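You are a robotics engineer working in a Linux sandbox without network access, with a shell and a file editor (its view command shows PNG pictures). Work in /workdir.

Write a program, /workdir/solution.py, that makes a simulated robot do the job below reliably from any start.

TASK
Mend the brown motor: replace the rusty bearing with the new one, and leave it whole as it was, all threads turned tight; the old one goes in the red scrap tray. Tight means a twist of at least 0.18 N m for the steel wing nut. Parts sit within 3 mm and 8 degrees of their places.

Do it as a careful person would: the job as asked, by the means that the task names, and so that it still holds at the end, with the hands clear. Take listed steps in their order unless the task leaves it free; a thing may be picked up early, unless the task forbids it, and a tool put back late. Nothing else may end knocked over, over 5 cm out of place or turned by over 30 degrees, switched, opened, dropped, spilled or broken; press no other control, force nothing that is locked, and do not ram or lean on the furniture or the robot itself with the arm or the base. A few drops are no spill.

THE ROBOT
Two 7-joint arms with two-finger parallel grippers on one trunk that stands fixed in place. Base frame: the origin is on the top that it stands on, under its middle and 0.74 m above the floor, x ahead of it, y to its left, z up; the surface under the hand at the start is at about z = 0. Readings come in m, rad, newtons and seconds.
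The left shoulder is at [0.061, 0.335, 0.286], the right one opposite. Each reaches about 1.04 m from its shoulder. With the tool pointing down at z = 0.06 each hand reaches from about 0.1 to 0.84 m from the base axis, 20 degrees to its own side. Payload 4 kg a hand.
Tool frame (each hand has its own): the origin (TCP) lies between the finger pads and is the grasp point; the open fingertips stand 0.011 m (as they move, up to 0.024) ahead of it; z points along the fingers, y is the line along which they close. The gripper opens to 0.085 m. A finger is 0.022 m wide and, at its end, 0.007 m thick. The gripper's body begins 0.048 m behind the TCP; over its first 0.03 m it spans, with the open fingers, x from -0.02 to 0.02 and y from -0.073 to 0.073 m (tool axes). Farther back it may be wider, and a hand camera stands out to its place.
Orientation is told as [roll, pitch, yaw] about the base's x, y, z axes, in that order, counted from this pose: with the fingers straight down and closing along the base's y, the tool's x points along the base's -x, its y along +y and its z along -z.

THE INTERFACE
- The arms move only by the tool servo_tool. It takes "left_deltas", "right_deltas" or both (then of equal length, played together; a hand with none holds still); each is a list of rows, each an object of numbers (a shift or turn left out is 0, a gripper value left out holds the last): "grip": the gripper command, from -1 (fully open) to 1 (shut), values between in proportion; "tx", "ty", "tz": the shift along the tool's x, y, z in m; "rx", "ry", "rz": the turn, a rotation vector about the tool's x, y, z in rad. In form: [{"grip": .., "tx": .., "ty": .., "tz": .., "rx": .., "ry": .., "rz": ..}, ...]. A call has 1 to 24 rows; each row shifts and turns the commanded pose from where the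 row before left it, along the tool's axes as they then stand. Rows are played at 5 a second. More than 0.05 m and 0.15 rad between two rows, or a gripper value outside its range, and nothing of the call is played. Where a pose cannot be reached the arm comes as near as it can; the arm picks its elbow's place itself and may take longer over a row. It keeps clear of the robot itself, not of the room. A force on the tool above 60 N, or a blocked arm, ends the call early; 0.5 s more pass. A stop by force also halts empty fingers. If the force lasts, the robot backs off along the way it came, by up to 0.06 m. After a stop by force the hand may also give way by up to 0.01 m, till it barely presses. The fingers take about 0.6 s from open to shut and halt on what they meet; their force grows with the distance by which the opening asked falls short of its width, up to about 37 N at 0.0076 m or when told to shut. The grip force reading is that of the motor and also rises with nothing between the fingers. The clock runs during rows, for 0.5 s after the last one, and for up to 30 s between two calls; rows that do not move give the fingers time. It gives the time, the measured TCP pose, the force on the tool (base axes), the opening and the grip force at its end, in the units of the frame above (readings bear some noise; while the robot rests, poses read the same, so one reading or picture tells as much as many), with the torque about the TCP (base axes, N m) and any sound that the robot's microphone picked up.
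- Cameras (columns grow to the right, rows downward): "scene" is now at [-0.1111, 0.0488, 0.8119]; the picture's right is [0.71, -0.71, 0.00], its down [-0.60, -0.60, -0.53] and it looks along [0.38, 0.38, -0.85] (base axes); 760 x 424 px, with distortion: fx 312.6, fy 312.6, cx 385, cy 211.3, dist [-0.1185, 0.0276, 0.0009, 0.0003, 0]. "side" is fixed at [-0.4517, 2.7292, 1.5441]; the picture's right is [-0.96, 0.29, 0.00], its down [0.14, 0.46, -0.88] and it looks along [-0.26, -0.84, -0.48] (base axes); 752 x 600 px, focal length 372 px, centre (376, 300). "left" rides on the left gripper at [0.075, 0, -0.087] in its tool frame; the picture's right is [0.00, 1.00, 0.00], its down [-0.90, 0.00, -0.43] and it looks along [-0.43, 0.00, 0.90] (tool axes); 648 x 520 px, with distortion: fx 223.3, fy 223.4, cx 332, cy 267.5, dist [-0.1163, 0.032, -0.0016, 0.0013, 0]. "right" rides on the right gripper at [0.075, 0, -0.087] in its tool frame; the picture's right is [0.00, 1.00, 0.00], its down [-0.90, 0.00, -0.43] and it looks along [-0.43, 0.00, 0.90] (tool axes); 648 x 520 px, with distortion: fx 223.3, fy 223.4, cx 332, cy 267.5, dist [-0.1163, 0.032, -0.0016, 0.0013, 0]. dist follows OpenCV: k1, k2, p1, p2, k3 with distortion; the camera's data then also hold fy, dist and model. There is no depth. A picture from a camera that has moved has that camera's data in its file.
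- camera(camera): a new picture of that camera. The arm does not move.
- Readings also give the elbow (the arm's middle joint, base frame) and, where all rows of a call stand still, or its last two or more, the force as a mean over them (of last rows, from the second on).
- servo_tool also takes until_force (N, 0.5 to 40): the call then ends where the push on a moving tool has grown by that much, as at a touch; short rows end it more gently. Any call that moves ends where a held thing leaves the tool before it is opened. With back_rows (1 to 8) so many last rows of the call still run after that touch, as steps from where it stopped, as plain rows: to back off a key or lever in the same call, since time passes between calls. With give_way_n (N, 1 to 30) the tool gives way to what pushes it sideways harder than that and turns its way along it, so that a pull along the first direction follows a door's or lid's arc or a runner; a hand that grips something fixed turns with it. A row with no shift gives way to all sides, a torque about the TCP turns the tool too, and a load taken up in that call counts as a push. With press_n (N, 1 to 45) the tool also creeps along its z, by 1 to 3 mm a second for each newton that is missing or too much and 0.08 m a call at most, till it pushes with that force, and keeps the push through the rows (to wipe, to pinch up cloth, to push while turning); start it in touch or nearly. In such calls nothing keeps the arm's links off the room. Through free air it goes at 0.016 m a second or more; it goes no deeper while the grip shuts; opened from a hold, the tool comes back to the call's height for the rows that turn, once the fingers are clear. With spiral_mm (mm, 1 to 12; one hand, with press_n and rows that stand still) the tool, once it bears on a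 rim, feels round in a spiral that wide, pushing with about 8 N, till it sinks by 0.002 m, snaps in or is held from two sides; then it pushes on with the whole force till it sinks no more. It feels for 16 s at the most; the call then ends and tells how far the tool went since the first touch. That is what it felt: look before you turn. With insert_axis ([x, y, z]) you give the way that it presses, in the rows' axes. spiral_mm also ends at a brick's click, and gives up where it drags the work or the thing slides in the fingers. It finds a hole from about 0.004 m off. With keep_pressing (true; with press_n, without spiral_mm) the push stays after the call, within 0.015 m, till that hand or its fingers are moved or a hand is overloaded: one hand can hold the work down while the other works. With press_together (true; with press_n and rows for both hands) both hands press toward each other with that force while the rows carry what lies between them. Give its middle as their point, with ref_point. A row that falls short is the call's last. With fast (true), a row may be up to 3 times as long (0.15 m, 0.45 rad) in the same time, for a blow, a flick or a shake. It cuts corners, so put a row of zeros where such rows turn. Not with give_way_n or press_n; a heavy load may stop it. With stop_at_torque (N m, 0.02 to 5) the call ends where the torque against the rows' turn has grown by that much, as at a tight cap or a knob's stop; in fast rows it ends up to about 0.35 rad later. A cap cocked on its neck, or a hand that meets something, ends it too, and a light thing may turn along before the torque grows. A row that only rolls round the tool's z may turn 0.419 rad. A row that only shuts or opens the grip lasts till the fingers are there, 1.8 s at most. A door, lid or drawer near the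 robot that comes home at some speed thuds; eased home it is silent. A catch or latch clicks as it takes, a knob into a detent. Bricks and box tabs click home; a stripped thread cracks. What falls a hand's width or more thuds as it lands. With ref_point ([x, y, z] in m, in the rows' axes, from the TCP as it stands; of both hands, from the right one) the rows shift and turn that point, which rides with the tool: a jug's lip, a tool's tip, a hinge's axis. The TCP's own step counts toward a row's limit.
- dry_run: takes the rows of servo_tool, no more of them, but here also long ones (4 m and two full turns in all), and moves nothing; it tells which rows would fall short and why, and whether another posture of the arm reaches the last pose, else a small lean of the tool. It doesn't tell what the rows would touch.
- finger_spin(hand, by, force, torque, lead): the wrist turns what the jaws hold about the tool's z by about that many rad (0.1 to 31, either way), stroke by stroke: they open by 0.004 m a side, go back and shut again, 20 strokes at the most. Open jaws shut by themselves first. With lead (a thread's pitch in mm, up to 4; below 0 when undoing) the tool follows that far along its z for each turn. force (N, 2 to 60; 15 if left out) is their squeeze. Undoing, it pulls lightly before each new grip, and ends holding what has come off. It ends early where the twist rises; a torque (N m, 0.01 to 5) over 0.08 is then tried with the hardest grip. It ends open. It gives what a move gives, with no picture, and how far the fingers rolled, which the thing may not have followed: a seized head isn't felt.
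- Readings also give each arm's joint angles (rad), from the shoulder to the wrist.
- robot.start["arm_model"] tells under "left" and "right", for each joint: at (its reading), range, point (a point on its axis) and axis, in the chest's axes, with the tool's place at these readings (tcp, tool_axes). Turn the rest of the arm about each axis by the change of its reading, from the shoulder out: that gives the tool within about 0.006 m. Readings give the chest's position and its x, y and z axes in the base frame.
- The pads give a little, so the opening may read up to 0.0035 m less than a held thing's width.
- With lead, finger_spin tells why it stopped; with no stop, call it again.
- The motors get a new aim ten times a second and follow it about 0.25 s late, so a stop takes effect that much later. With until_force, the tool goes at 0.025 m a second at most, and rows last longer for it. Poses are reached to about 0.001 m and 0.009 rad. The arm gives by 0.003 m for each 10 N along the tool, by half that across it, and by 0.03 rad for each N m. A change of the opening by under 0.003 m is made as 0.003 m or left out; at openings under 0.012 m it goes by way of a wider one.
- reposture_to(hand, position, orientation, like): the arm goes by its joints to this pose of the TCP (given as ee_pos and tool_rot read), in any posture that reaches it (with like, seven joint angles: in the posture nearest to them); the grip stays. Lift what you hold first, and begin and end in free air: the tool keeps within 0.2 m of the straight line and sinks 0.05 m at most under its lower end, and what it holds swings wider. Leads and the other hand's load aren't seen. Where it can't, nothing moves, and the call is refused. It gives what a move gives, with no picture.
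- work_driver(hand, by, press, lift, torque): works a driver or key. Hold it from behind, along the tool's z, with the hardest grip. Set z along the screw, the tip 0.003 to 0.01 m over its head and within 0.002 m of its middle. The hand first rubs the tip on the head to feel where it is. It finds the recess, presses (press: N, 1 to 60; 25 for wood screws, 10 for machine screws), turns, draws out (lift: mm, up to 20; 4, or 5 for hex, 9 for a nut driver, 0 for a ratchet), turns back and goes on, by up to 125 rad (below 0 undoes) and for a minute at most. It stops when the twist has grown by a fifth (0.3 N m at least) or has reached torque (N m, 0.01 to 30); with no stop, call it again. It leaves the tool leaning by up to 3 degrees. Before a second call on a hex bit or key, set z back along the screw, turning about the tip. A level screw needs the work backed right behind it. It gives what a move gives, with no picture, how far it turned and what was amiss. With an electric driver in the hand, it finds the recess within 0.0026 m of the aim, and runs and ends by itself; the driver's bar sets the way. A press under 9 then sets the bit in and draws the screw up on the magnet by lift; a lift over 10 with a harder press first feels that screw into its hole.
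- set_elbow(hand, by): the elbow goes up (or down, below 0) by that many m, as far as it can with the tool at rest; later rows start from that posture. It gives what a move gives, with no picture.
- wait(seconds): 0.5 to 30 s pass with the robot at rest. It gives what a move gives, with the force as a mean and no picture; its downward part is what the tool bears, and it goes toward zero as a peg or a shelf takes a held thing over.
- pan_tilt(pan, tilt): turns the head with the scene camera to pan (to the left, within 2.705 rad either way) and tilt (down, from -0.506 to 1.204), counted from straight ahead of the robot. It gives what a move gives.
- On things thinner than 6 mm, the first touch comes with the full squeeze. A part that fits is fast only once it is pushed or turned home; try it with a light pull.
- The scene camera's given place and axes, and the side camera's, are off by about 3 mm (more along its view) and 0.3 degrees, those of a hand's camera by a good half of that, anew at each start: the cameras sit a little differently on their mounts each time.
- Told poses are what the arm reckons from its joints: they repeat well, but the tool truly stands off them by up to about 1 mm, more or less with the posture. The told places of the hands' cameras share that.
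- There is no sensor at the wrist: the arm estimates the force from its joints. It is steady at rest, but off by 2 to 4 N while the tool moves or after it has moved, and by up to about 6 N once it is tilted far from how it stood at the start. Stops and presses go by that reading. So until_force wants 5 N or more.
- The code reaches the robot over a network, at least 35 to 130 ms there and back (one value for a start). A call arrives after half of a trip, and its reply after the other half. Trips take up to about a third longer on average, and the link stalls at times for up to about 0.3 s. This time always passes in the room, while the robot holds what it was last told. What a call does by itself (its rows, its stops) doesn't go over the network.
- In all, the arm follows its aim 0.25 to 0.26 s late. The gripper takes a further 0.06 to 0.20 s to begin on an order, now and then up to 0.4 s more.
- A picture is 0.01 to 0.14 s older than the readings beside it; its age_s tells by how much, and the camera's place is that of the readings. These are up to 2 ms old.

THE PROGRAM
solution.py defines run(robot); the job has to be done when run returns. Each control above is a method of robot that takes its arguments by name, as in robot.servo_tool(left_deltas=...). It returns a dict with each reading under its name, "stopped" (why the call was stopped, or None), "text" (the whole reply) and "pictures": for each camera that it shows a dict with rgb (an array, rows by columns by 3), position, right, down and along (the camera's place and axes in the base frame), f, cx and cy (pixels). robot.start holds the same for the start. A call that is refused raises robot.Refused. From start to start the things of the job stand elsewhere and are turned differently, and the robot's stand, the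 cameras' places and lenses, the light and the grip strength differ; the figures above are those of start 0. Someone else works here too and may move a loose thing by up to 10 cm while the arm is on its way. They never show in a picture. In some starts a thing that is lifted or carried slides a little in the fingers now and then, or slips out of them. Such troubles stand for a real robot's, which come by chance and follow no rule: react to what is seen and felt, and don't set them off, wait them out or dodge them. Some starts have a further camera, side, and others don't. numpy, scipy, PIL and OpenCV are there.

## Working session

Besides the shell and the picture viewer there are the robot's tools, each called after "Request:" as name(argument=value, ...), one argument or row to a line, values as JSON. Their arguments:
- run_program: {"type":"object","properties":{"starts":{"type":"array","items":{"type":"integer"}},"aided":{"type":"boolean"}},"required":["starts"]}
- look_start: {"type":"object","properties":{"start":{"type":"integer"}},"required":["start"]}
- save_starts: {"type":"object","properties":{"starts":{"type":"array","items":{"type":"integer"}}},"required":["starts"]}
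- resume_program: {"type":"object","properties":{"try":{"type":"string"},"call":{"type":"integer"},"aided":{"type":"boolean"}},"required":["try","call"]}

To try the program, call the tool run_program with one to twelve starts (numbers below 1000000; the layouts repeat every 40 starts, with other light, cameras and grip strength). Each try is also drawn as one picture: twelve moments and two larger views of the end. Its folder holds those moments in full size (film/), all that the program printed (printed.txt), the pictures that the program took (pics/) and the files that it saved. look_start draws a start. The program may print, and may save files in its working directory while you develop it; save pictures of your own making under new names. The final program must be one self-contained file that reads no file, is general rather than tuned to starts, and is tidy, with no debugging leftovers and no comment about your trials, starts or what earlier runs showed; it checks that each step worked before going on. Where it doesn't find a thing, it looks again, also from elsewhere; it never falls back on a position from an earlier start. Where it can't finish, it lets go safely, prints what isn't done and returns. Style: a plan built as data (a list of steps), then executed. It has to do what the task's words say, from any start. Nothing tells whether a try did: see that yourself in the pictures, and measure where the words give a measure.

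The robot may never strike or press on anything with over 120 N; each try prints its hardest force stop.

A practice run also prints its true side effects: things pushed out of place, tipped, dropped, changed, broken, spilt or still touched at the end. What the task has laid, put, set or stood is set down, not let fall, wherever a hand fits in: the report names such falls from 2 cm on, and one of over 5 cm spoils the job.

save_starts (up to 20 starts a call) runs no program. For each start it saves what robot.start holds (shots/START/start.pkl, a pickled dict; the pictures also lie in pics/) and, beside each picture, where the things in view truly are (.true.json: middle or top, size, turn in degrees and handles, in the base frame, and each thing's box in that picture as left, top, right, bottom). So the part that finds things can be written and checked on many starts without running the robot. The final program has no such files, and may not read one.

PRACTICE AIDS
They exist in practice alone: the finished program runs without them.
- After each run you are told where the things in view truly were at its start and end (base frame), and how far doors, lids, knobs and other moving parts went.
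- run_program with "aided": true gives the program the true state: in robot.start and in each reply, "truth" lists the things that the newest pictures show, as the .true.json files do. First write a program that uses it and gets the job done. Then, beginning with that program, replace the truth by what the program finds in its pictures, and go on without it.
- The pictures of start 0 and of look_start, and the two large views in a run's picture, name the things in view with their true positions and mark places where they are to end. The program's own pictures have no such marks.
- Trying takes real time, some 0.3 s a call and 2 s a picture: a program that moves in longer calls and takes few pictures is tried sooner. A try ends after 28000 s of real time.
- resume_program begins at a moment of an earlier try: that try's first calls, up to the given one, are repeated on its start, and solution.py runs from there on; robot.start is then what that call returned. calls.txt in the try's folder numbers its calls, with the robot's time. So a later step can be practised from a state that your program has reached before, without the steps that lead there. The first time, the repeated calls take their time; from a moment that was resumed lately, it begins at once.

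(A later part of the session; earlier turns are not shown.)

```bash
cd /workdir && cat src/c_job.py
```

```text
# ------------------------------------------------------------------ the job

LOOK_HEIGHT, SURVEY_HEIGHT = 0.175, 0.27
LEVEL = 0.07                # a part that leans less than this can go onto the shaft
FALLEN = 1.0                # a part that leans more than this lies on its side
TIP_IN, TIP_OUT = 0.61, -0.91       # the hand's leans when it takes such a part and when it stands it up
OVER_FLANGE = NUT.seat + Hand.FINGER_TIP + 0.003    # the lowest that the TCP goes round a stud
WRIST_SWING = 2.7           # either way from the middle of its range
TIGHT_TWIST = 0.45          # over twice what is asked for, as the reading is rough


@dataclass
class Part:
    name: str
    kind: Kind
    foot: np.ndarray = None     # where it was last seen or felt
    tilt: float = 0.0           # by which it leans there
    turn: float = 0.0           # by which the hand has turned it; while it is held, less the hand's yaw
    failed_grips: list = field(default_factory=list)    # the foot and the hand's yaw of each


class Job:
    def __init__(self, robot):
        self.hand = Hand(robot)
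        self.parts = {name: Part(name, kind) for name, kind in PARTS.items()}
        self.home = self.hand.easy_yaw      # the yaw with the wrist in the middle of its range
        self.motor = self.board = self.tray = self.stud_angle = self.cover_spot = None
        self.load = None                    # the part in the hand
        self.load_pose = None               # its foot and axis in the tool frame
        self.least_opening = None           # under which the fingers have lost it
        self.drift = np.zeros(3)            # by which the last stroke on a nut drew the hand aside

    # ---- moving

    @property
    def hang(self):
        """How far the lowest point of hand and load lies under the TCP."""
        return self.load_pose.foot[2] if self.load else Hand.FINGER_TIP

    def wrist_allows(self, yaw):
        """The nearest to a yaw that the wrist can turn."""
        return np.clip(nearest_alike(yaw, self.home, 2 * np.pi), self.home - WRIST_SWING, self.home + WRIST_SWING)

    def on_motor(self, foot):
        return apart(foot, self.motor) < MOTOR_RADIUS and foot[2] > BOARD_TOP + 0.025

    def by_flange(self, part, foot):
        """Whether a part lies under the motor's flange, or too near it for upright fingers."""
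        return (part.kind is not COVER and not self.on_motor(foot)
                and apart(foot, self.motor) < MOTOR_RADIUS + max(part.kind.radius, 0.018))

    def clear_heights(self, path):
        """The TCP heights at which hand and load pass over everything along a path."""
        if self.motor is None:
            return path[:, 2]
        things = [Part("motor", MOTOR, self.motor)] + [
            part for part in self.parts.values() if part is not self.load and part.foot is not None]
        moving = self.hand.outline + ([(self.load.kind.radius, self.hang)] if self.load else [])
        heights = np.full(len(path), TRAY_RIM + self.hang)
        for thing in things:
            for (radius, top), (reach, hang) in product(thing.kind.outline, moving):
                near = apart(path, thing.foot) < radius + reach + 0.006
                near = np.convolve(near, np.ones(3))[1:-1] > 0
                heights[near] = np.maximum(heights[near], thing.foot[2] + top + radius * np.sin(thing.tilt) + hang)
        return np.maximum(path[:, 2], heights + 0.011)

    def travel(self, goal, yaw, axes=None):
        """Rise clear, turn, pass over what is in the way, and come down to the goal."""
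        hand = self.hand
        if hand.wound_up:
            hand.unwind(self.home)
        spacing = 0.02 if self.load else 0.035
        path = np.linspace(hand.aim, goal, 2 + int(apart(hand.place, goal) / spacing))
        path[:, 2] = self.clear_heights(path)
        hand.rise_to(path[0, 2], 0.012 if self.load else Hand.ROW_SHIFT)
        self.check_load()
        if abs(yaw - hand.yaw) > 0.4:
            hand.turn_to(yaw)
        axes = hand.axes_for(goal, yaw) if axes is None else axes
        poses = [(point, hand.axes_for(point, yaw)) for point in path[1:]] + [(goal, axes)]
        hand.go(hand.rows_through(poses, 0.025 if self.load else Hand.ROW_SHIFT) + [{}, {}])
        self.check_load()
        return axes

    def check_load(self):
        if self.load:
            self.load.foot = self.hand.place + self.hand.axes @ self.load_pose.foot
            if self.hand.opening < self.least_opening:
                part, self.load = self.load, None
                part.turn += self.hand.yaw
                self.hand.wait(1.5)
                raise Setback(f"the {part.name} slipped out")

    def open_up(self):
        """Let go of the load where it stands, and rise clear of it."""
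        self.check_load()
        part, self.load = self.load, None
        part.turn += self.hand.yaw
        self.hand.grip(max(part.kind.gap, self.hand.opening + 0.011))
        self.hand.rise_to(self.hand.place[2] + 0.03, 0.015)

    # ---- looking

    def look_down(self, point, height=LOOK_HEIGHT):
        """A view from straight above the point."""
        place = at_height(point, height) + polar(Hand.CAMERA_OUT, self.home)
        self.travel(at_height(place, self.clear_heights(place[None])[0]), self.home)
        view = self.hand.view()
        if self.board:
            view.motor = self.motor
            self.board.update(view)
        return view

    def survey_points(self):
        return [self.board.point(along, BOARD_MIDDLE[1]) for along in (-0.16, 0.16)]

    def look_over_board(self):
        for point in self.survey_points():
            self.look_down(point, SURVEY_HEIGHT)

    def stud(self, index):
        return self.motor + polar(STUD_CIRCLE, self.stud_angle + index * THIRD)

    def measure_motor(self, view):
        """The motor stands loose and may have been nudged: find its axis again."""
        cover = self.parts["cover"]
        kind = COVER if cover is not self.load and self.seated(cover) else MOTOR
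        rough = best_match([view], kind.bands, kind.face, at_height(self.motor, kind.seat), 0.02, 0.001)
        pose = fit_edges([view], kind.edges, rough, 2)
        if pose.score < 0.3:
            raise Setback("the motor is not to be seen where it was")
        self.motor = at_height(pose.foot, 0)

    def measure_studs(self, view, bands, height):
        angle, clearness = threefold_angle(view, bands, at_height(self.motor, height))
        if clearness < 0.1:
            raise Setback("the studs are not to be seen")
        self.stud_angle = nearest_alike(angle, self.stud_angle or angle, THIRD)

    def seated(self, part):
        return (apart(part.foot, self.motor) < 0.004) and abs(part.foot[2] - part.kind.seat) < 0.003

    def may_lie(self, part, feet):
        """Where a part can be: on or beside the board, on the motor, or stuck on the shaft's end."""
        off_axis, height = apart(feet, self.motor), feet[..., 2]
        on_top = off_axis < np.where(height > SHAFT_TOP - 0.02, 0.015, MOTOR_RADIUS)
        on_top &= off_axis > (0.06 if part.kind is NUT else -1)
        return np.where(height > BOARD_TOP + 0.02, on_top, off_axis > 0.078) & (self.board.inset(feet) > -0.04)

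    def vantage(self, part, foot):
        """Where to look down from: straight above a part, unless the flange may hide it."""
        return foot + 0.1 * way(self.motor, foot) if self.by_flange(part, foot) else foot

    def likely_spots(self, part, view, span, bands, heights):
        """The places in a view where bands fit, the best first, but for those that other parts take up."""
        taken = [(other.foot, min(other.kind.radius, 0.055)) for other in self.parts.values()
                 if other is not part and other.foot is not None and apart(other.foot, self.motor) > 0.01]

        def allowed(feet):
            return np.all([self.may_lie(part, feet)] + [apart(feet, foot) > radius for foot, radius in taken], 0)

        while bands:
            spot = best_match([view], bands, part.kind.face, view.place, span, 0.001, heights, allowed=allowed)
            if spot.score < 0.6 * CLEAR_BANDS:
                return
            taken.append((spot.foot, part.kind.radius))
            yield spot

    def find_by_rings(self, part, view, span):
        """The pose of a round part that stands about upright; or None."""
        kind = part.kind
        heights = {BOARD_TOP, MOTOR.seat, STUD_TOP, kind.seat, kind.entry - 0.004}
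        spots = islice(self.likely_spots(part, view, span, kind.bands, heights), 1 if kind is COVER else 3)
        return next(filter(None, (self.confirm_rings(part, view, spot) for spot in spots)), None)

    def confirm_rings(self, part, view, pose):
        """A likely pose, measured from two sides; or None if the part is not there."""
        kind = part.kind
        vantage = self.vantage(part, pose.foot)
        views = [view if apart(view.place, vantage) < 0.03 else self.look_down(vantage)]
        views.append(self.look_down(vantage + polar(0.28 * (pose.foot[2] - views[0].place[2]), self.home)))
        step = 0.001 if kind is COVER else 0.0004
        pose = best_match(views, kind.bands, kind.face, pose.foot, 0.025, 2.5 * step,
                          np.arange(0.001, max(kind.seat, STUD_TOP, pose.foot[2]) + 0.01, 0.004))
        middle = pose.foot
        for axes in ([UP] + leaning_axes((0.25, 0.5) if kind in (NEW_BEARING, CANOPY) else (), 8), None):
            pose = best_match(views, kind.bands, kind.face, middle, 0.004, step,
                              middle[2] + np.arange(-0.003, 0.0031, 0.001 if axes is None else 0.003),
                              axes or [pose.axis])
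            middle = pose.foot + kind.face * (pose.axis - UP)
        if pose.score < CLEAR_BANDS:
            return None
        if kind.edges:
            pose = fit_edges(views, kind.edges, pose, 5)
            if pose.score < 0.45:
                return None
        return self.at_rest(part, pose)

    def find_leaning(self, part, view, span):
        """The pose of the cover where it has come to lean on something; or None."""
        pose = match_leaning([view], part.kind, view.place, span)
        if pose.score < CLEAR_BANDS:
            return None
        views = [self.look_down(pose.foot + polar(out, self.home), SURVEY_HEIGHT) for out in (0.04, -0.04)]
        pose = fit_edges(views, part.kind.edges, match_leaning(views, part.kind, pose.foot, 0.04), 5)
        return self.at_rest(part, pose) if pose.score > 0.45 else None

    def shape_in(self, view, part, near, span):
        """A part's pose by its shape, with allowance for what the flange hides of it."""
        pose = fit_shape(view, part.kind, near, span)
        return pose._replace(score=pose.score / 0.7) if self.by_flange(part, pose.foot) else pose

    def shape_guesses(self, part, view, span):
        """The places in a view where a part's shape shows best."""
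        kind = part.kind
        blob = (Band(kind.shape.feature, 0, 0.55 * kind.radius, 1),
                Band(kind.shape.feature, 1.15 * kind.radius, 1.4 * kind.radius, -1))
        # No shape stands out against the inside of the open motor.
        heights = (BOARD_TOP, NUT.seat) if self.seated(self.parts["cover"]) else (BOARD_TOP,)
        guesses = [self.shape_in(view, part, spot.foot, 0.008)
                   for spot in islice(self.likely_spots(part, view, span, blob, heights), 5)]
        guesses = [guess for guess in guesses if guess.score > 0.8 * CLEAR_SHAPE]
        guesses.sort(key=lambda guess: (part.foot is None or apart(guess.foot, part.foot) > 0.015, -guess.score))
        return [shape_middle(kind, guess) for guess in guesses[:2]]

    def find_by_shape(self, part, view, span):
        """The pose of a part that stands or lies in any way; or None."""
        for middle in self.shape_guesses(part, view, span):
            for _ in range(3):
                if not self.on_motor(middle):
                    middle[2] = self.floor_at(middle)
                vantage = self.vantage(part, middle)
                view = view if apart(view.place, vantage) < 0.006 else self.look_down(vantage)
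                pose = self.shape_in(view, part, middle, 0.02)
                before, middle = middle, shape_middle(part.kind, pose)
                if pose.score < 0.8 * CLEAR_SHAPE or apart(before, middle) < 0.004:
                    break
            if pose.score > CLEAR_SHAPE and self.may_lie(part, middle):
                return pose
        return None

    def floor_at(self, point, overhang=0.003):
        """The height of what is under a point."""
        if self.on_motor(point):
            return MOTOR.seat
        if self.tray is not None and apart(point, self.tray) < TRAY_SIDE / 2:
            return TRAY_FLOOR
        return BOARD_TOP if self.board.inset(point) > -overhang else 0.0

    def at_rest(self, part, pose):
        """The pose of a part that lies about flat on something whose height is known."""
        on_axis = apart(pose.foot, self.motor) < 0.004
        floor = part.kind.seat if on_axis else BOARD_TOP
        doubt = 0.0025 if part.kind.edges else 0.01
        if abs(pose.foot[2] - floor) < doubt and tilt_of(pose.axis) < (3 if on_axis else 1) * LEVEL:
            return Pose(at_height(pose.foot + part.kind.face * pose.axis, floor), UP, pose.score)
        return pose

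    def locate(self, part):
        """Find a part: first where it was last, then all over the board."""
        outlooks = [(self.vantage(part, part.foot), LOOK_HEIGHT, 0.12)] if part.foot is not None else []
        outlooks += [(point, SURVEY_HEIGHT, 0.22) for point in self.survey_points()]
        outlooks += [(self.board.point(along, across), LOOK_HEIGHT, 0.15)
                     for along in (-0.15, 0.0, 0.2) for across in (0.12, -0.12)]
        find_fallen = self.find_leaning if part.kind is COVER else self.find_by_shape
        for point, height, span in outlooks:
            view = self.look_down(point, height)
            pose = self.find_by_rings(part, view, span) or find_fallen(part, view, span)
            if pose:
                part.foot, part.tilt = pose.foot, tilt_of(pose.axis)
                return pose
        raise Setback(f"the {part.name} is not to be found")

    def locate_tray(self):
        outlooks = [(self.tray, 0.2)] if self.tray is not None else []
        for point, height in outlooks + [(point, SURVEY_HEIGHT) for point in self.survey_points()]:
            view = self.look_down(point, height)
            self.tray = find_tray(view, view.place, 0.3)
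            if self.tray is not None:
                return view
        raise Setback("the red tray is not to be found")

    def inspect_load(self):
        """See how the load sits in the fingers; tell whether it is level with the tool."""
        hand, kind = self.hand, self.load.kind
        view = hand.view()
        view.shows_hand = True
        foot, axis = hand.place + hand.axes @ self.load_pose.foot, hand.axes @ self.load_pose.axis
< truncated lines 289-554 >
...OVER.seat), hand.mount)
        if miss > 0.6:
            raise Setback("the views of the motor do not agree")
        hand.mount = mount
        self.board = Board(self.motor, views)
        self.measure_studs(views[-1], STUD_OR_NUT_BANDS, NUT.seat + NUT.face)
        for part in self.parts.values():
            if part.kind is not NEW_BEARING:
                part.foot = at_height(self.motor, part.kind.seat)
        for index, name in enumerate(NUT_NAMES):
            self.parts[name].foot = at_height(self.stud(index), NUT.seat)
        self.map_board()

    def map_board(self):
        self.look_over_board()
        self.cover_spot = self.free_spot(self.parts["cover"])

    def clear_cover_spot(self):
        for part in self.parts.values():
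            if part.foot is not None and apart(part.foot, self.cover_spot) < COVER.radius + part.kind.radius:
                self.take_off(part.name)
        self.map_board()

    def take_off(self, name):
        part = self.parts[name]
        self.take(part)
        self.park()
        if self.on_motor(self.locate(part).foot):
            raise Setback(f"the {name} is still on the motor")

    def scrap(self, name):
        part = self.parts[name]
        self.locate_tray()
        self.take(part)
        outward = way(self.hand.shoulder, self.tray)
        yaw = nearest_alike(angle_of(outward), self.home, np.pi)
        self.travel(at_height(self.tray, 0.16) + 0.03 * polar(1, yaw), yaw)
        tray = find_tray(self.hand.view(), self.tray, 0.2)
        if tray is None:
            self.locate_tray()
        self.tray = self.tray if tray is None else tray
        self.lay_down(self.tray + 0.008 * outward, yaw)

    def check_tray(self, name):
        part = self.parts[name]
        view = self.locate_tray()
        seen = best_match([view], part.kind.bands, part.kind.face, self.tray, 0.04, 0.001)
        if seen.score < CLEAR_BANDS:
            self.scrap(name)
            raise Setback(f"the {name} was not to be seen in the tray")
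        part.foot = seen.foot

    def take_level(self, part):
        """Take a part; if it leans in the fingers, lay it flat and take it again."""
        for _ in range(3):
            self.take(part)
            self.hand.rise_to(self.hand.place[2] + 0.02, 0.012)
            if self.inspect_load()[1]:
                return
            self.park()
        raise Setback(f"the {part.name} does not sit level in the fingers")

    def hold_over_shaft(self, yaw):
        """Bring the load's bore over the shaft and the cover's holes over the studs."""
        hand, kind = self.hand, self.load.kind
        high = at_height(self.motor, SHAFT_TOP + 0.012 + self.hang)
        self.travel(high, yaw)
        view, level = self.inspect_load()
        if not level:
            raise Setback(f"the {self.load.name} has shifted in the fingers")
        if kind is COVER:
            foot, axis = hand.place + hand.axes @ self.load_pose.foot, hand.axes @ self.load_pose.axis
            holes, clearness = threefold_angle(view, HOLE_BANDS, foot + 0.0015 * axis, axis)
            if clearness < 0.05:
                raise Setback("the cover's holes are not to be seen")
            yaw = hand.yaw + nearest_alike(self.stud_angle - holes, 0, THIRD)
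        else:
            self.measure_motor(view)
        axes = hand.axes_for(high, yaw)
        for height in (SHAFT_TOP + 0.012, kind.entry + 0.006):
            hand.settle(at_height(self.motor, height) - axes @ self.load_pose.foot, axes)

    def slide_home(self):
        """Lower the load along the shaft onto its seat, feeling for the way where it catches."""
        hand, kind = self.hand, self.load.kind
        yaw, nudges = hand.yaw, [0.012, -0.012, 0.024, -0.024, 0.038, -0.038]
        stages = [(kind.entry - 0.006, 0.002), (max(kind.seat, STUD_TOP) + 0.005, 0.005), (kind.seat - 0.008, 0.002)]
        for _ in range(9):
            for height, step in stages:
                if hand.place[2] > height + self.hang + 0.001 and hand.feel_down(height + self.hang, step):
                    break
            self.check_load()
            foot = self.load.foot[2]
            if foot < kind.seat + 0.003:
                return
            if kind is COVER and abs(foot - STUD_TOP) < 0.004:
                if not nudges:
                    break
                hand.rise_to(STUD_TOP + 0.004 + self.hang)
                place = at_height(self.motor, STUD_TOP + 0.004)
                axes = hand.axes_for(hand.place, yaw + nudges.pop(0))
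                hand.settle(place - axes @ self.load_pose.foot, axes)
            else:
                hand.feel_round()
                self.check_load()
                if self.load.foot[2] > foot - 0.002:
                    break
        raise Setback(f"the {self.load.name} does not go down onto its seat")

    def put_on(self, name):
        part = self.parts[name]
        if self.seated_as_seen(part):
            return
        if part.kind is COVER and part.foot[2] > BOARD_TOP + 0.005:
            self.take_off(name)
        view = self.look_down(self.motor)
        self.measure_motor(view)
        if part.kind is COVER:
            self.measure_studs(view, STUD_BANDS, STUD_TOP - 0.003)
        self.take_level(part)
        self.hold_over_shaft(self.wrist_allows(-part.turn))
        self.slide_home()
        self.open_up()
        if not self.seated_as_seen(part):
            raise Setback(f"the {name} is not on its seat")

    def seated_as_seen(self, part):
        self.locate(part)
        return self.seated(part)

    def look_at_stud(self, nut):
        """A view from straight above a nut's stud, and the nut's pose if it sits on it."""
        view = self.look_down(self.motor)
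        self.measure_motor(view)
        self.measure_studs(view, STUD_OR_NUT_BANDS, NUT.seat + NUT.face)
        height = np.clip(nut.foot[2], NUT.seat, NUT.seat + THREAD_LENGTH)
        stud = at_height(self.stud(NUT_NAMES.index(nut.name)), height)
        view = self.look_down(stud)
        pose = fit_shape(view, NUT, stud, 0.006, tilts=[0])
        return view, pose if pose.score > CLEAR_SHAPE and apart(pose.foot, stud) < 0.004 else None

    def grip_nut_on_stud(self, nut):
        """Take hold of a nut on its stud; give the yaw halfway through its strokes, or None if it is not there."""
        _, pose = self.look_at_stud(nut)
        if not pose:
            return None
        # The strokes end where the fingers open along the cover's dome, not toward it.
        easy, along_dome = self.hand.middle_yaw, angle_of(way(self.motor, pose.foot)) + np.pi / 2
        middle = np.clip(nearest_alike(along_dome, easy, np.pi), easy - 1, easy + 1)
        nut.foot = at_height(pose.foot, NUT.seat)       # should this grip miss, the next goes deeper
        self.close_on(nut, pose, nearest_alike(pose.heading + np.pi / 2, middle, np.pi))
        nut.foot, self.load = pose.foot, None
        return middle

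    def stroke(self, nut, turn, step=Hand.ROW_ROLL, **options):
        """Turn the held nut, counter-clockwise for a turn over zero; tell whether that was stopped."""
        hand, place, yaw = self.hand, self.hand.place, self.hand.yaw
        stopped = hand.play(hand.roll_rows(turn, step), **options)
        self.drift = at_height(hand.place - place, 0)
        nut.foot[2] += THREAD_PITCH * (hand.yaw - yaw) / (2 * np.pi)
        if abs(hand.opening - NUT.width) > 0.004:
            raise Setback(f"the fingers lost the {nut.name}")
        return stopped

    def regrip(self, nut, turn):
        """Go back over the wings and take hold anew, nearer to where the stud drew the hand."""
        hand, lift, eased = self.hand, 0.0205, 0.003
        height = max(min(nut.foot[2], NUT.seat + THREAD_LENGTH) + NUT.hang, OVER_FLANGE)
        along, across, _ = (hand.axes.T @ self.drift / 2).tolist()
        up = [hand.grip_row(NUT.gap), {"tx": along, "ty": across, "tz": -lift}]
        down = [{"tz": float(lift + hand.aim[2] - height - 2 * eased)}, {"tz": eased}, {"tz": eased}, {}]
        hand.go(up + hand.roll_rows(turn) + down + [hand.grip_row(0)])

    def comes_free(self, nut):
        """Try a nut that is near the end of its thread with a short pull; if it follows, it is the load."""
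        hand, height, pull = self.hand, self.hand.place[2], 0.004
        if nut.foot[2] < NUT.seat + 0.8 * THREAD_LENGTH:
            return False
        hand.go([{"tz": -pull}, {}])
        if hand.place[2] < height + 0.0025:
            hand.go([{"tz": pull}])
            return False
        self.note_load(nut, Pose(hand.place - (height - NUT.seat - THREAD_LENGTH) * UP, UP, 0), NUT.width / 2)
        return True

    def unscrew(self, name):
        hand, nut = self.hand, self.parts[name]
        middle = self.grip_nut_on_stud(nut)
        if middle is None:
            return self.take_off_stray(nut)
        for strokes in range(25):
            if self.comes_free(nut):
                return self.park()
            if strokes:
                self.regrip(nut, -np.pi)
            if self.stroke(nut, middle + np.pi / 2 - hand.yaw):
                raise Setback(hand.reading["stopped"])
        raise Setback(f"the {name} does not come off")

    def take_off_stray(self, nut):
        foot = self.locate(nut).foot
        if self.on_motor(foot):
            if apart(foot, self.stud(NUT_NAMES.index(nut.name))) < 0.004:
                raise Setback(f"the {nut.name} is still on its stud")
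            self.take(nut)
            self.park()

    def set_on_stud(self, name):
        hand, nut = self.hand, self.parts[name]
        view, pose = self.look_at_stud(nut)
        if pose:
            nut.foot = at_height(pose.foot, NUT.seat + THREAD_LENGTH)
            return
        stud = best_match([view], STUD_BANDS, 0, at_height(self.stud(NUT_NAMES.index(name)), STUD_TOP), 0.004, 0.0001)
        if stud.score < 0.06:
            raise Setback(f"the stud of the {name} is not to be seen")
        self.take(nut)
        axes = self.travel(stud.foot + (0.01 + self.hang) * UP, hand.yaw)
        for along, across in NUT_TRIES:
            hand.settle(stud.foot + 0.003 * UP + axes @ ([along, across, 0] - self.load_pose.foot), axes)
            hand.feel_down(NUT.seat + THREAD_LENGTH - 0.004 + self.hang, 0.0015, force=5)
            self.check_load()
            if abs(nut.foot[2] - NUT.seat - THREAD_LENGTH) < 0.003:
                self.open_up()
                nut.foot = at_height(stud.foot, NUT.seat + THREAD_LENGTH)
                return
            hand.rise_to(STUD_TOP + 0.003 + self.hang)
        raise Setback(f"the {name} does not go onto its stud")

    def tighten(self, name):
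        hand, nut = self.hand, self.parts[name]
        middle = self.grip_nut_on_stud(nut)
        if middle is None:
            self.set_on_stud(name)
            raise Setback(f"the {name} was not on its stud")
        end = middle - np.pi / 2
        for _ in range(26):
            step = Hand.ROW_ROLL if nut.foot[2] > NUT.seat + 0.001 else 0.14
            if self.stroke(nut, end - hand.yaw, step, stop_at_torque=0.33) or hand.twist > TIGHT_TWIST:
                if self.pull_tight(nut):
                    break
            if hand.yaw < end + 0.1:
                self.regrip(nut, np.pi)
        else:
            raise Setback(f"the {name} does not get tight")
        hand.grip(NUT.gap)
        hand.rise_to(hand.place[2] + 0.03, 0.015)
        if nut.foot[2] > NUT.seat + 0.0012:
            raise Setback(f"the {name} jams before it is down")
        nut.foot[2] = NUT.seat

    def pull_tight(self, nut):
        """Turn on in small steps till several readings agree that the nut is tight."""
        twists = [self.hand.twist]
        while len(twists) < 15 and self.hand.wrist < WRIST_SWING + 0.15:
            self.stroke(nut, -0.06)
            twists.append(self.hand.twist)
            if len(twists) >= 3 and np.mean(twists[-3:]) > TIGHT_TWIST:
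                return True
            if len(twists) >= 5 and np.mean(twists) < 0.1:
                break
        return False

    def recover(self):
        """Get back to an empty hand, clear of the work."""
        hand = self.hand
        hand.wait(0.5)
        self.check_load()
        if self.load:
            self.park()
        elif hand.place[2] < LOOK_HEIGHT:
            hand.grip(min(hand.opening + 0.012, Hand.FULL_OPENING))
            hand.go([{"tz": -0.0125}] * 4)
            hand.rise_to(LOOK_HEIGHT, 0.02)

    def withdraw(self):
        """Set down whatever is still held, and raise the hand clear."""
        hand = self.hand
        if self.load:
            hand.feel_down(self.hang - 0.005, 0.003, within=0)
            hand.play([hand.grip_row(max(self.load.kind.gap, hand.opening + 0.011))])
        hand.play(hand.rows_to_height(max(hand.aim[2], SURVEY_HEIGHT), 0.02))


# ------------------------------------------------------------------ the plan

NUT_NAMES = ["first wing nut", "second wing nut", "third wing nut"]
NUT_TRIES = 0.001 * np.array(sorted(product(range(-2, 3), repeat=2), key=np.linalg.norm)[:13])
PARTS = {"canopy": CANOPY, "cover": COVER, "rusty bearing": RUSTY_BEARING, "new bearing": NEW_BEARING,
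         **{name: NUT for name in NUT_NAMES}}

Step = namedtuple("Step", "text action arguments")
PLAN = [
    Step("find the motor", Job.survey, ()),
    Step("take the canopy off", Job.take_off, ("canopy",)),
    *[Step(f"take the {name} off", Job.unscrew, (name,)) for name in NUT_NAMES],
    Step("make room for the cover", Job.clear_cover_spot, ()),
    Step("take the cover off", Job.take_off, ("cover",)),
    Step("lay the rusty bearing in the red tray", Job.scrap, ("rusty bearing",)),
    Step("see that it lies there", Job.check_tray, ("rusty bearing",)),
    Step("fit the new bearing", Job.put_on, ("new bearing",)),
    Step("put the cover back", Job.put_on, ("cover",)),
    *[step for name in NUT_NAMES for step in (
        Step(f"set the {name} on its stud", Job.set_on_stud, (name,)),
        Step(f"turn the {name} tight", Job.tighten, (name,)))],
    Step("put the canopy back", Job.put_on, ("canopy",)),
]
TRIES = 8


def carry_out(robot, job, step):
    """Try a step till it has worked; tell whether it has."""
    for _ in range(TRIES):
        try:
            step.action(job, *step.arguments)
            return True
        except (Setback, robot.Refused) as setback:
            print(f"{step.text}: {setback}")
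        for _ in range(TRIES):
            try:
                job.recover()
                break
            except (Setback, robot.Refused) as setback:
                print(f"freeing the hand: {setback}")
        else:
            return False
    return False


def run(robot):
    job = Job(robot)
    for index, step in enumerate(PLAN):
        if not carry_out(robot, job, step):
            print("Not done: " + "; ".join(left.text for left in PLAN[index:]) + ".")
            break
    else:
        print("The motor is mended.")
    job.withdraw()
```

```bash
cd /workdir && cat src/b_hand.py
```

```text
# ------------------------------------------------------------------ the arm


class Setback(Exception):
    """A step did not go as it should. It may be begun anew."""


class Hand:
    """The left hand, fingers down, and its camera."""

    FULL_OPENING = 0.085
    FINGER_TIP = 0.024                      # ahead of the TCP, at the most
    FINGER_WIDTH, FINGER_LINK = 0.022, 0.057
    CAMERA_OUT = 0.075                      # along the tool's x
    ROW_SHIFT, ROW_TURN, ROW_ROLL = 0.045, 0.14, 0.41
    WRIST_REACH = (0.262, 0.712)            # from the shoulder
    EASY_POSTURE = [0.0, 0.5, 0.0, 1.3, 0.0, 1.4, 0.0]
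    DOWN = np.diag([-1.0, 1.0, -1.0])
    ROW_KEYS = ("tx", "ty", "tz", "rx", "ry", "rz")
    # How finely the arm follows its aim: sideways, in height, in tilt and in yaw.
    GRAIN = ((slice(0, 2), 0.0008), (slice(2, 3), 0.0008), (slice(3, 5), 0.009), (slice(5, 6), 0.0065))

    def __init__(self, robot):
        self.robot, self.reading = robot, robot.start
        model = robot.start["arm_model"]["left"]
        self.shoulder = np.add(robot.start["chest position"], model["point"][1])
        self.length = np.linalg.norm(np.subtract(model["point"][5], model["tcp"]))
        self.easy_yaw = self.reading["left_tool_rot"][2] + self.wrist
        self.mount, self.gains = np.zeros(6), np.ones(3)
        self.aim, self.aim_axes = self.place, self.axes

    @property
    def place(self):
        return np.array(self.reading["left_ee_pos"])

    @property
    def axes(self):
        return Rotation.from_euler("xyz", self.reading["left_tool_rot"]).as_matrix() @ self.DOWN

    @property
    def wrist(self):
        return self.reading["left_joint angles"][6]

    @property
    def yaw(self):
        return nearest_alike(self.reading["left_tool_rot"][2], self.easy_yaw - self.wrist, 2 * np.pi)

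    @property
    def middle_yaw(self):
        """The yaw with the wrist in the middle of its range, as the arm now stands."""
        return self.yaw + self.wrist

    @property
    def wound_up(self):
        """Whether the shoulder has gone over to the side on which it runs out of travel."""
        swivel, pitch = self.reading["left_joint angles"][:2]
        return abs(swivel) > (1.9 if pitch < -0.1 else 2.7)

    @property
    def opening(self):
        return self.reading["left_opening"]

    @property
    def outline(self):
        """Radii about the tool's axis, and how far under the TCP the hand comes within each."""
        jaw = self.opening / 2
        return [(jaw + 0.016, self.FINGER_TIP), (jaw + 0.04, 0.0), (0.075, -0.045), (0.1, -0.065)]

    @property
    def twist(self):
        """The torque against a clockwise turn."""
        return self.reading["left_moment"][2]

    def back_for(self, yaw, lean):
        """From the TCP to the wrist, with the tool leaning toward its camera by lean."""
        return self.length * (np.cos(lean) * UP - polar(np.sin(lean), yaw))

    def spare_reach(self, wrists):
        reach = np.linalg.norm(wrists - self.shoulder, axis=-1)
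        return np.minimum(reach - self.WRIST_REACH[0], self.WRIST_REACH[1] - reach)

    def axes_for(self, place, yaw, lean=0.0):
        """The tool's axes, swung to or from the shoulder by the least with which the arm gets there."""
        angles = sorted(np.arange(-100, 101) * 0.005, key=abs)
        swings = Rotation.from_rotvec(np.outer(angles, np.cross(UP, way(self.shoulder, place))))
        reached = self.spare_reach(place + swings.apply(self.back_for(yaw, lean))) > 0
        return (swings[reached.argmax()] * Rotation.from_euler("yz", [-lean, yaw])).as_matrix() @ self.DOWN

    def tip_at(self, opening):
        """How far the fingertips stand ahead of the TCP."""
        return self.FINGER_TIP - self.FINGER_LINK + np.sqrt(self.FINGER_LINK ** 2 - (opening / 2 - 0.0055) ** 2)

    def rows_through(self, poses, step=ROW_SHIFT, turn_step=ROW_TURN):
        """Rows from the present aim through the given places and axes."""
        place, axes, rows = self.aim, self.aim_axes, []
        for goal, goal_axes in poses:
            turn = Rotation.from_matrix(axes.T @ goal_axes).as_rotvec()
            count = 1 + int(max(np.linalg.norm(goal - place) / step, np.linalg.norm(turn) / turn_step))
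            for _ in range(count):
                values = np.r_[axes.T @ (goal - place), turn] / count
                rows.append(dict(zip(self.ROW_KEYS, values.tolist())))
                axes = axes @ Rotation.from_rotvec(turn / count).as_matrix()
            place = goal
        return rows

    def reaches(self, poses):
        """Whether the arm can go through the poses without meeting its limits or the robot."""
        rows = self.rows_through(poses, np.inf, np.inf)
        return "would fall short:" not in self.robot.dry_run(left_deltas=rows)["text"]

    def roll_rows(self, turn, step=ROW_ROLL):
        """Rows that add this turn to the yaw."""
        count = 1 + int(abs(turn) / step)
        return [{"rz": float(-turn / count)}] * count

    def grip_row(self, opening):
        return {"grip": 1 - 2 * opening / self.FULL_OPENING}

    def follow(self, rows):
        """Carry the aim along rows just played; where the tool is further off than its grain, trust the tool."""
        for row in rows:
            values = np.array([row.get(key, 0.0) for key in self.ROW_KEYS])
            self.aim = self.aim + self.aim_axes @ values[:3]
            self.aim_axes = self.aim_axes @ Rotation.from_rotvec(values[3:]).as_matrix()
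        lead = np.r_[self.aim - self.place, Rotation.from_matrix(self.aim_axes @ self.axes.T).as_rotvec()]
        for group, grain in self.GRAIN:
            size = np.linalg.norm(lead[group])
            if size > grain:
                lead[group] *= 0.0 if size > 3 * grain else 0.5 * grain / size
        self.aim, self.aim_axes = self.place + lead[:3], Rotation.from_rotvec(lead[3:]).as_matrix() @ self.axes

    def play(self, rows, **options):
        """Play rows; tell whether they were stopped on the way."""
        for first in range(0, len(rows), 24):
            self.reading = self.robot.servo_tool(left_deltas=rows[first:first + 24], **options)
            self.follow(rows[first:first + 24])
            if self.reading["stopped"]:
                return True
        return False

    def go(self, rows):
        """Play rows that nothing should stop."""
        if self.play(rows):
            raise Setback(self.reading["stopped"])

    def settle(self, place, axes):
        """Take out what is left of the way to a pose."""
        for _ in range(4):
            there = np.allclose(self.aim, place, atol=1e-4) and np.allclose(self.aim_axes, axes, atol=1e-3)
            if there or np.linalg.norm(self.reading["left_ft_force"]) > 10:
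                break
            self.go(self.rows_through([(place, axes)]) + [{}])
        if np.linalg.norm(place - self.place) > 0.003:
            raise Setback("the arm does not get to its place")

    def unwind(self, yaw):
        """Go back to an easy posture, high in free air."""
        height = 0.33
        self.play(self.rows_to_height(max(height, self.aim[2]), 0.025))
        place = at_height(self.shoulder + 0.45 * way(self.shoulder, self.place), height)
        self.reading = self.robot.reposture_to(hand="left", position=place.tolist(),
                                               orientation=[0.0, 0.0, float(yaw)], like=self.EASY_POSTURE)
        self.aim, self.aim_axes = self.place, self.axes

    def turn_to(self, yaw):
        self.go(self.roll_rows(yaw - self.yaw) + [{}])

    def rows_to_height(self, z, step):
        return self.rows_through([(at_height(self.aim, z), self.aim_axes)], step)

    def rise_to(self, z, step=ROW_SHIFT):
        if z > self.aim[2] + 0.001:
            self.go(self.rows_to_height(z, step))

    def feel_toward(self, place, step, force, within=np.inf):
        """Go straight to a place, or till something bears; tell whether it does.

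        The force is only an estimate: a touch that is not within some way of the place has to come twice.
        """
        for _ in range(6):
            before = self.place
            touched = self.play(self.rows_through([(place, self.aim_axes)], step) + [{}], until_force=force)
            left, gone = np.linalg.norm([place - self.place, before - self.place], axis=1)
            if not touched or left < within or gone < 0.002:
                break
        return touched

    def feel_down(self, z, step, force=6, within=np.inf):
        return self.feel_toward(at_height(self.aim, z), step, force, within)

    def feel_round(self):
        """Let a held part that bears on the shaft's end find its way onto it."""
        self.play([{}] * 6, press_n=8, spiral_mm=4)

    def grip(self, opening):
        self.go([self.grip_row(opening)])

    def wait(self, seconds):
        self.reading = self.robot.wait(seconds=seconds)

    def view(self):
        self.wait(0.5)
        return View(self.robot.camera(camera="left")["pictures"]["left"], self.mount, self.gains)
```

```bash
cd /workdir && sed -n 283,560p src/c_job.py
```

```text
    def inspect_load(self):
        """See how the load sits in the fingers; tell whether it is level with the tool."""
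        hand, kind = self.hand, self.load.kind
        view = hand.view()
        view.shows_hand = True
        foot, axis = hand.place + hand.axes @ self.load_pose.foot, hand.axes @ self.load_pose.axis
        rough = best_match([view], kind.bands, kind.face, foot, 0.012, 0.0006,
                           foot[2] + np.arange(-0.012, 0.0061, 0.002), [axis])
        pose = fit_edges([view], kind.edges, rough, 5)
        if pose.score < 0.3:
            return view, False
        self.load_pose = Pose(hand.axes.T @ (pose.foot - hand.place), hand.axes.T @ pose.axis, pose.score)
        return view, tilt_of(-self.load_pose.axis) < LEVEL

    # ---- taking and laying down

    def discs(self, but):
        """Centres and radii of the motor and of the parts other than this one."""
        return [(self.motor, MOTOR_RADIUS + 0.005)] + [
            (part.foot, part.kind.radius) for part in self.parts.values()
            if part is not but and part.foot is not None]

    def free_spot(self, part, reserved=()):
        """A bare place on the board for a part, near where it is and easy to reach."""
        board, kind = self.board, part.kind
        points = board.points
        room = board.room(self.discs(part) + list(reserved))
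        margin = 0.004 if kind is COVER else max(0.03, kind.gap / 2 + 0.02 - kind.radius)
        spare = room - kind.radius - margin
        inset = board.inset(points) - (0.7 * kind.radius if kind is COVER else kind.radius + 0.03)
        reach = apart(points, self.hand.shoulder)
        merit = (np.minimum(spare, 0.02) + 0.4 * np.minimum(inset, 0.03) + 0.15 * np.minimum(inset, 0.09)
                 + 5 * np.minimum(spare, 0) + 3 * np.minimum(inset, 0) - 0.1 * apart(points, part.foot)
                 - 3 * np.maximum(0.31 - reach, 0) - 1.5 * np.maximum(reach - 0.67, 0))
        index = np.unravel_index(merit.argmax(), merit.shape)
        if room[index] < kind.radius or inset[index] < -0.02:
            raise Setback(f"there is no room for the {part.name}")
        return points[index]

    def finger_room(self, part, foot, yaws, gap):
        """For each yaw, how near the open fingers come to a part's neighbours."""
        fingers = np.stack([foot + polar(side * (gap / 2 + out), yaws + np.pi / 2) + polar(along, yaws)
                            for side in (1, -1) for out in (0, 0.012, 0.025) for along in (-0.011, 0, 0.011)])
        if self.on_motor(foot):
            core = STATOR_RADIUS if apart(foot, self.motor) > 0.05 else 0.013
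            posts = [(self.stud(index), 0.008) for index in range(3)]
            posts.append((self.motor, DOME_RADIUS if self.seated(self.parts["cover"]) else core))
            room = np.min([apart(fingers, centre) - radius for centre, radius in posts], 0)
        else:
            room = self.board.read(self.board.room(self.discs(part), (foot, part.kind.radius + 0.004)), fingers)
        return np.minimum(room.min(0), 0.012)

    def roomiest_yaw(self, part, pose, gap):
        """The yaw that keeps the fingers off the neighbours, across a part's slope and away from grips that failed."""
        yaws = self.home + np.arange(-1.9, 1.91, 0.05)
        slope = np.abs(polar(1, yaws + np.pi / 2) @ pose.axis) * (tilt_of(pose.axis) > LEVEL)
        overhang = np.maximum(-self.board.inset(pose.foot - polar(Hand.CAMERA_OUT, yaws)), 0)
        failed = sum(np.cos(yaws - yaw) ** 16 for foot, yaw in part.failed_grips if apart(foot, pose.foot) < 0.005)
        return yaws[np.argmax(self.finger_room(part, pose.foot, yaws, gap) - 0.1 * slope - 0.03 * overhang
                              - 0.01 * failed - 0.001 * np.abs(yaws - self.home))]

    def grip_yaw(self, part, pose):
        if part.kind is NUT:
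            return nearest_alike(pose.heading + np.pi / 2, self.home, np.pi)
        if part.kind is COVER and part.tilt > LEVEL:
            return nearest_alike(angle_of(pose.axis), self.home, np.pi)
        if part.kind is COVER or self.seated(part):
            return self.home
        return self.roomiest_yaw(part, pose, part.kind.gap)

    def close_on(self, part, pose, yaw):
        """Come down round a part and take hold of it; the hand leans as the cover does."""
        hand, kind = self.hand, part.kind
        back = pose.axis if kind is COVER else UP
        place = pose.foot + kind.face / 2 * (pose.axis - back) + kind.hang * back
        lowest = self.floor_at(pose.foot, 0.017) + Hand.FINGER_TIP
        place[2] = max(place[2], OVER_FLANGE if kind is NUT and self.on_motor(pose.foot) else lowest)
        axes = hand.axes_for(place, yaw, -np.arcsin(polar(1, yaw) @ back))
        hand.grip(kind.gap)
        hand.settle(place + 0.025 * back, self.travel(place + 0.025 * back, yaw, axes))
        if hand.feel_toward(place, 0.004, force=8, within=0.003):
            if hand.place[2] > place[2] + 0.003:
                raise Setback(f"the fingers met something beside the {part.name}")
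            hand.rise_to(hand.place[2] + 0.003)
        else:
            hand.settle(place, axes)
        hand.grip(kind.squeeze)
        if abs(hand.opening - kind.width) > 0.004:
            hand.grip(kind.gap)
            raise Setback(f"the fingers missed the {part.name}")
        self.note_load(part, pose, kind.width - 0.005)

    def note_load(self, part, pose, least_opening):
        to_tool = self.hand.axes.T
        self.load, self.least_opening = part, least_opening
        part.tilt, part.turn = 0.0, part.turn - self.hand.yaw
        self.load_pose = Pose(to_tool @ (pose.foot - self.hand.place) * [1, 0, 1], to_tool @ pose.axis, 0)

    def lift_off(self, part):
        """Lift the load a little. Where the fingertips bear on something, the first pull only eases them."""
        hand, height = self.hand, self.hand.place[2]
        for _ in range(3):
            hand.go([{"tz": -0.006}, {}])
            if hand.place[2] > height + 0.0025:
                return
            if hand.reading["left_ft_force"][2] < -6:
                break
        self.open_up()
        raise Setback(f"the {part.name} is held fast")

    def take(self, part):
        pose = self.make_ready(part)
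        yaw = self.grip_yaw(part, pose)
        try:
            self.close_on(part, pose, yaw)
            self.lift_off(part)
        except Setback:
            part.failed_grips.append((pose.foot, yaw))
            raise

    def lay_down(self, spot, yaw):
        """Lower the load onto a spot till it bears, and let go."""
        hand, kind = self.hand, self.load.kind
        place = spot + self.hang * UP
        droop = kind.radius * np.sin(tilt_of(hand.axes_for(place, yaw) @ self.load_pose.axis))
        self.travel(place + (droop + 0.018) * UP, yaw, hand.axes_for(place, yaw))
        if apart(hand.place, place) > 0.006:
            raise Setback("the arm does not get to its place")
        touched = hand.feel_down(place[2] - 0.012, 0.002, within=droop + 0.017)
        self.check_load()
        if not touched or hand.place[2] > place[2] + droop + 0.014:
            raise Setback(f"the {self.load.name} does not come to rest on its spot")
        part = self.load
        self.open_up()
        part.foot = np.array(spot)

    def park(self):
        """Lay the load on the board, where one spot is kept for the cover."""
        if self.load.kind is COVER:
            return self.lay_down(self.cover_spot, self.home)
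        kept = [(self.cover_spot, COVER.radius)] if self.on_motor(self.parts["cover"].foot) else []
        self.lay_down(self.free_spot(self.load, kept), self.home)

    # ---- parts that lie awkwardly

    def make_ready(self, part):
        """Find a part, and see to it that it stands upright with room for the fingers."""
        for _ in range(7):
            pose = self.locate(part)
            if self.by_flange(part, pose.foot):
                self.draw_out(part, pose)
            elif part.tilt > FALLEN and self.neighbours(part):
                self.take_off(self.neighbours(part)[0].name)
            elif part.tilt > FALLEN:
                self.stand_up(part, pose)
            elif part.kind is NUT and self.hemmed_in(part, pose):
                self.pinch(part, pose, self.roomiest_yaw(part, pose, NUT.shape.width + 0.012))
                self.lift_off(part)
                self.park()
            else:
                return pose
        raise Setback(f"the {part.name} cannot be got upright and in the open")

    def neighbours(self, part):
        """The small parts that stand on the board so near a fallen one that the fingers may meet them."""
        reach = part.kind.shape.width / 2 + 0.02
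        return [other for other in self.parts.values()
                if other.kind is not COVER and other.foot is not None and other.tilt < LEVEL
                and other.foot[2] < BOARD_TOP + 0.002 and apart(other.foot, part.foot) < reach + other.kind.radius]

    def hemmed_in(self, nut, pose):
        return self.finger_room(nut, pose.foot, self.grip_yaw(nut, pose), 0.012) <= 0

    def pinch(self, part, pose, yaw, lean=0.0, aside=0.0):
        """Take a part by its waist with the corners of the fingertips, coming down aside of it if need be."""
        hand, kind = self.hand, part.kind
        floor = shape_middle(kind, pose)[2]
        waist = pose.foot + kind.shape.waist * pose.axis
        side = np.copysign(Hand.FINGER_WIDTH / 2, lean)
        corner = at_height(waist - polar(side * (1 - abs(lean) / 0.7), yaw), max(floor - 0.0005, waist[2] - 0.012))
        axes = hand.axes_for(waist, yaw, lean)
        place = corner - axes @ [side, 0, hand.tip_at(kind.shape.width)]
        gap = kind.shape.width + 0.014
        hand.grip(gap)
        start = place + aside - 0.06 * axes[:, 2]
        hand.settle(start, self.travel(start, yaw, axes))
        hand.feel_toward(place + aside - 0.008 * axes[:, 2], 0.005, force=8, within=0)
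        if not hand.feel_toward(place + aside, 0.002, force=8, within=0.002):
            hand.feel_toward(place, 0.0015, force=7)
        hand.grip(kind.squeeze)
        if hand.opening < kind.squeeze + 0.002:
            hand.grip(gap)
            hand.play(hand.rows_through([(start, axes)], 0.015))
            raise Setback(f"the fingers missed the {part.name}")
        self.note_load(part, Pose(at_height(waist, floor), UP, 0), kind.squeeze + 0.002)

    def draw_out(self, part, pose):
        """Reach in under the flange, draw a part out and lay it in the open."""
        hand, outward = self.hand, way(self.motor, pose.foot)
        yaw = nearest_alike(angle_of(outward), self.home, 2 * np.pi)
        if abs(yaw - self.home) > 2.2:
            yaw = nearest_alike(yaw, self.home, np.pi)
        way_out = (MOTOR_RADIUS + 0.015 - apart(pose.foot, self.motor)) * outward
        self.pinch(part, pose, yaw, -0.5 * polar(1, yaw) @ outward, way_out)
        lifted = hand.aim + 0.003 * UP
        clear = lifted + way_out + part.kind.radius * outward
        hand.go(hand.rows_through([(lifted, hand.aim_axes), (clear, hand.aim_axes)], 0.005))
        self.park()

    def tipping_room(self, room, spots, yaw):
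        """What is to spare, of room and of reach, for the hand to lean both ways over spots."""
        board, hand = self.board, self.hand
        line = np.stack([spots + polar(out, yaw) for out in np.linspace(-0.12, 0.15, 10)])
        spare = [board.read(room, line).min(0) - 0.045, board.inset(line).min(0) + 0.03, board.inset(spots) - 0.07]
        spare += [hand.spare_reach(spots + 0.03 * UP + hand.back_for(yaw, lean)) - 0.02 for lean in (TIP_IN, TIP_OUT)]
        return np.minimum(np.min(spare, 0), 0.02)

    def tipping_place(self, part, foot, own_yaws):
        """A spot and a yaw for tipping a part: its own, if those will do."""
        hand, spots = self.hand, self.board.points[::5, ::5].reshape(-1, 3)
        self.look_over_board()
        room = self.board.room(self.discs(part), but=(foot, part.kind.radius + 0.015))
        choices = [(self.tipping_room(room, foot, yaw) + 0.025, foot, yaw)
                   for yaw in own_yaws if abs(yaw - self.home) < 1.8]
        for yaw in self.home + np.arange(-1.6, 1.61, 0.2):
            merit = self.tipping_room(room, spots, yaw) - 0.02 * apart(spots, foot)
            choices.append((merit.max(), spots[merit.argmax()], yaw))
        for merit, spot, yaw in sorted(choices, key=lambda choice: -choice[0]):
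            low = at_height(spot, BOARD_TOP + 0.02)
            if merit > -0.03 and hand.reaches([(low, hand.axes_for(low, yaw, lean)) for lean in (0, TIP_IN, TIP_OUT)]):
                return spot, yaw
        raise Setback(f"there is no room to stand the {part.name} up")

    def stand_up(self, part, pose):
        """Tip a fallen part toward upright, or first carry it to where there is room for that."""
        hand, period = self.hand, np.pi if part.kind.shape.reversible else 2 * np.pi
        own_yaw = nearest_alike(pose.heading + np.pi, self.home, period)
        spot, yaw = self.tipping_place(part, pose.foot, own_yaw + period * np.array([-1, 0, 1]))
        if spot is not pose.foot:
            flip = np.pi * (abs(own_yaw - self.home) > WRIST_SWING)
            self.pinch(part, pose, self.wrist_allows(own_yaw + flip))
            return self.lay_down(spot, self.wrist_allows(yaw + flip))
        share = min(tilt_of(pose.axis) / (TIP_IN - TIP_OUT), 1)
        self.pinch(part, pose, yaw, share * TIP_IN)
        hand.rise_to(BOARD_TOP + 0.06, 0.012)
        hand.settle(hand.aim, hand.axes_for(hand.aim, yaw, share * TIP_OUT))
        if not hand.feel_down(BOARD_TOP + 0.01, 0.002, within=0):
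            raise Setback(f"the {part.name} does not come down on the board")
        self.open_up()

    # ---- the steps

    def survey(self):
        """Find the motor, calibrate the camera on it, and map the board."""
        hand = self.hand
        start = hand.place
        for shift in [np.zeros(3)] + list(polar(0.15, self.home + np.pi + np.array([0, 1.3, -1.3]))):
            self.travel(at_height(start + shift, max(start[2], 0.3)), self.home)
            view = hand.view()
            self.motor, gains = find_motor(view, view.place, 0.35)
            if self.motor is not None:
                break
        else:
            raise Setback("the motor is not to be found")
        hand.gains = hand.gains * gains
        views = [self.look_down(self.motor, 0.3)]
        self.home = hand.middle_yaw
        for turn in (-2.35, -0.8, 0.8, 2.35):
            self.travel(at_height(self.motor, LOOK_HEIGHT), self.home + turn)
            views.append(hand.view())
        views.append(self.look_down(self.motor))
        mount, self.motor, miss = fit_mount(views, at_height(self.motor, COVER.seat), hand.mount)
        if miss > 0.6:
            raise Setback("the views of the motor do not agree")
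        hand.mount = mount
        self.board = Board(self.motor, views)
        self.measure_studs(views[-1], STUD_OR_NUT_BANDS, NUT.seat + NUT.face)
        for part in self.parts.values():
```

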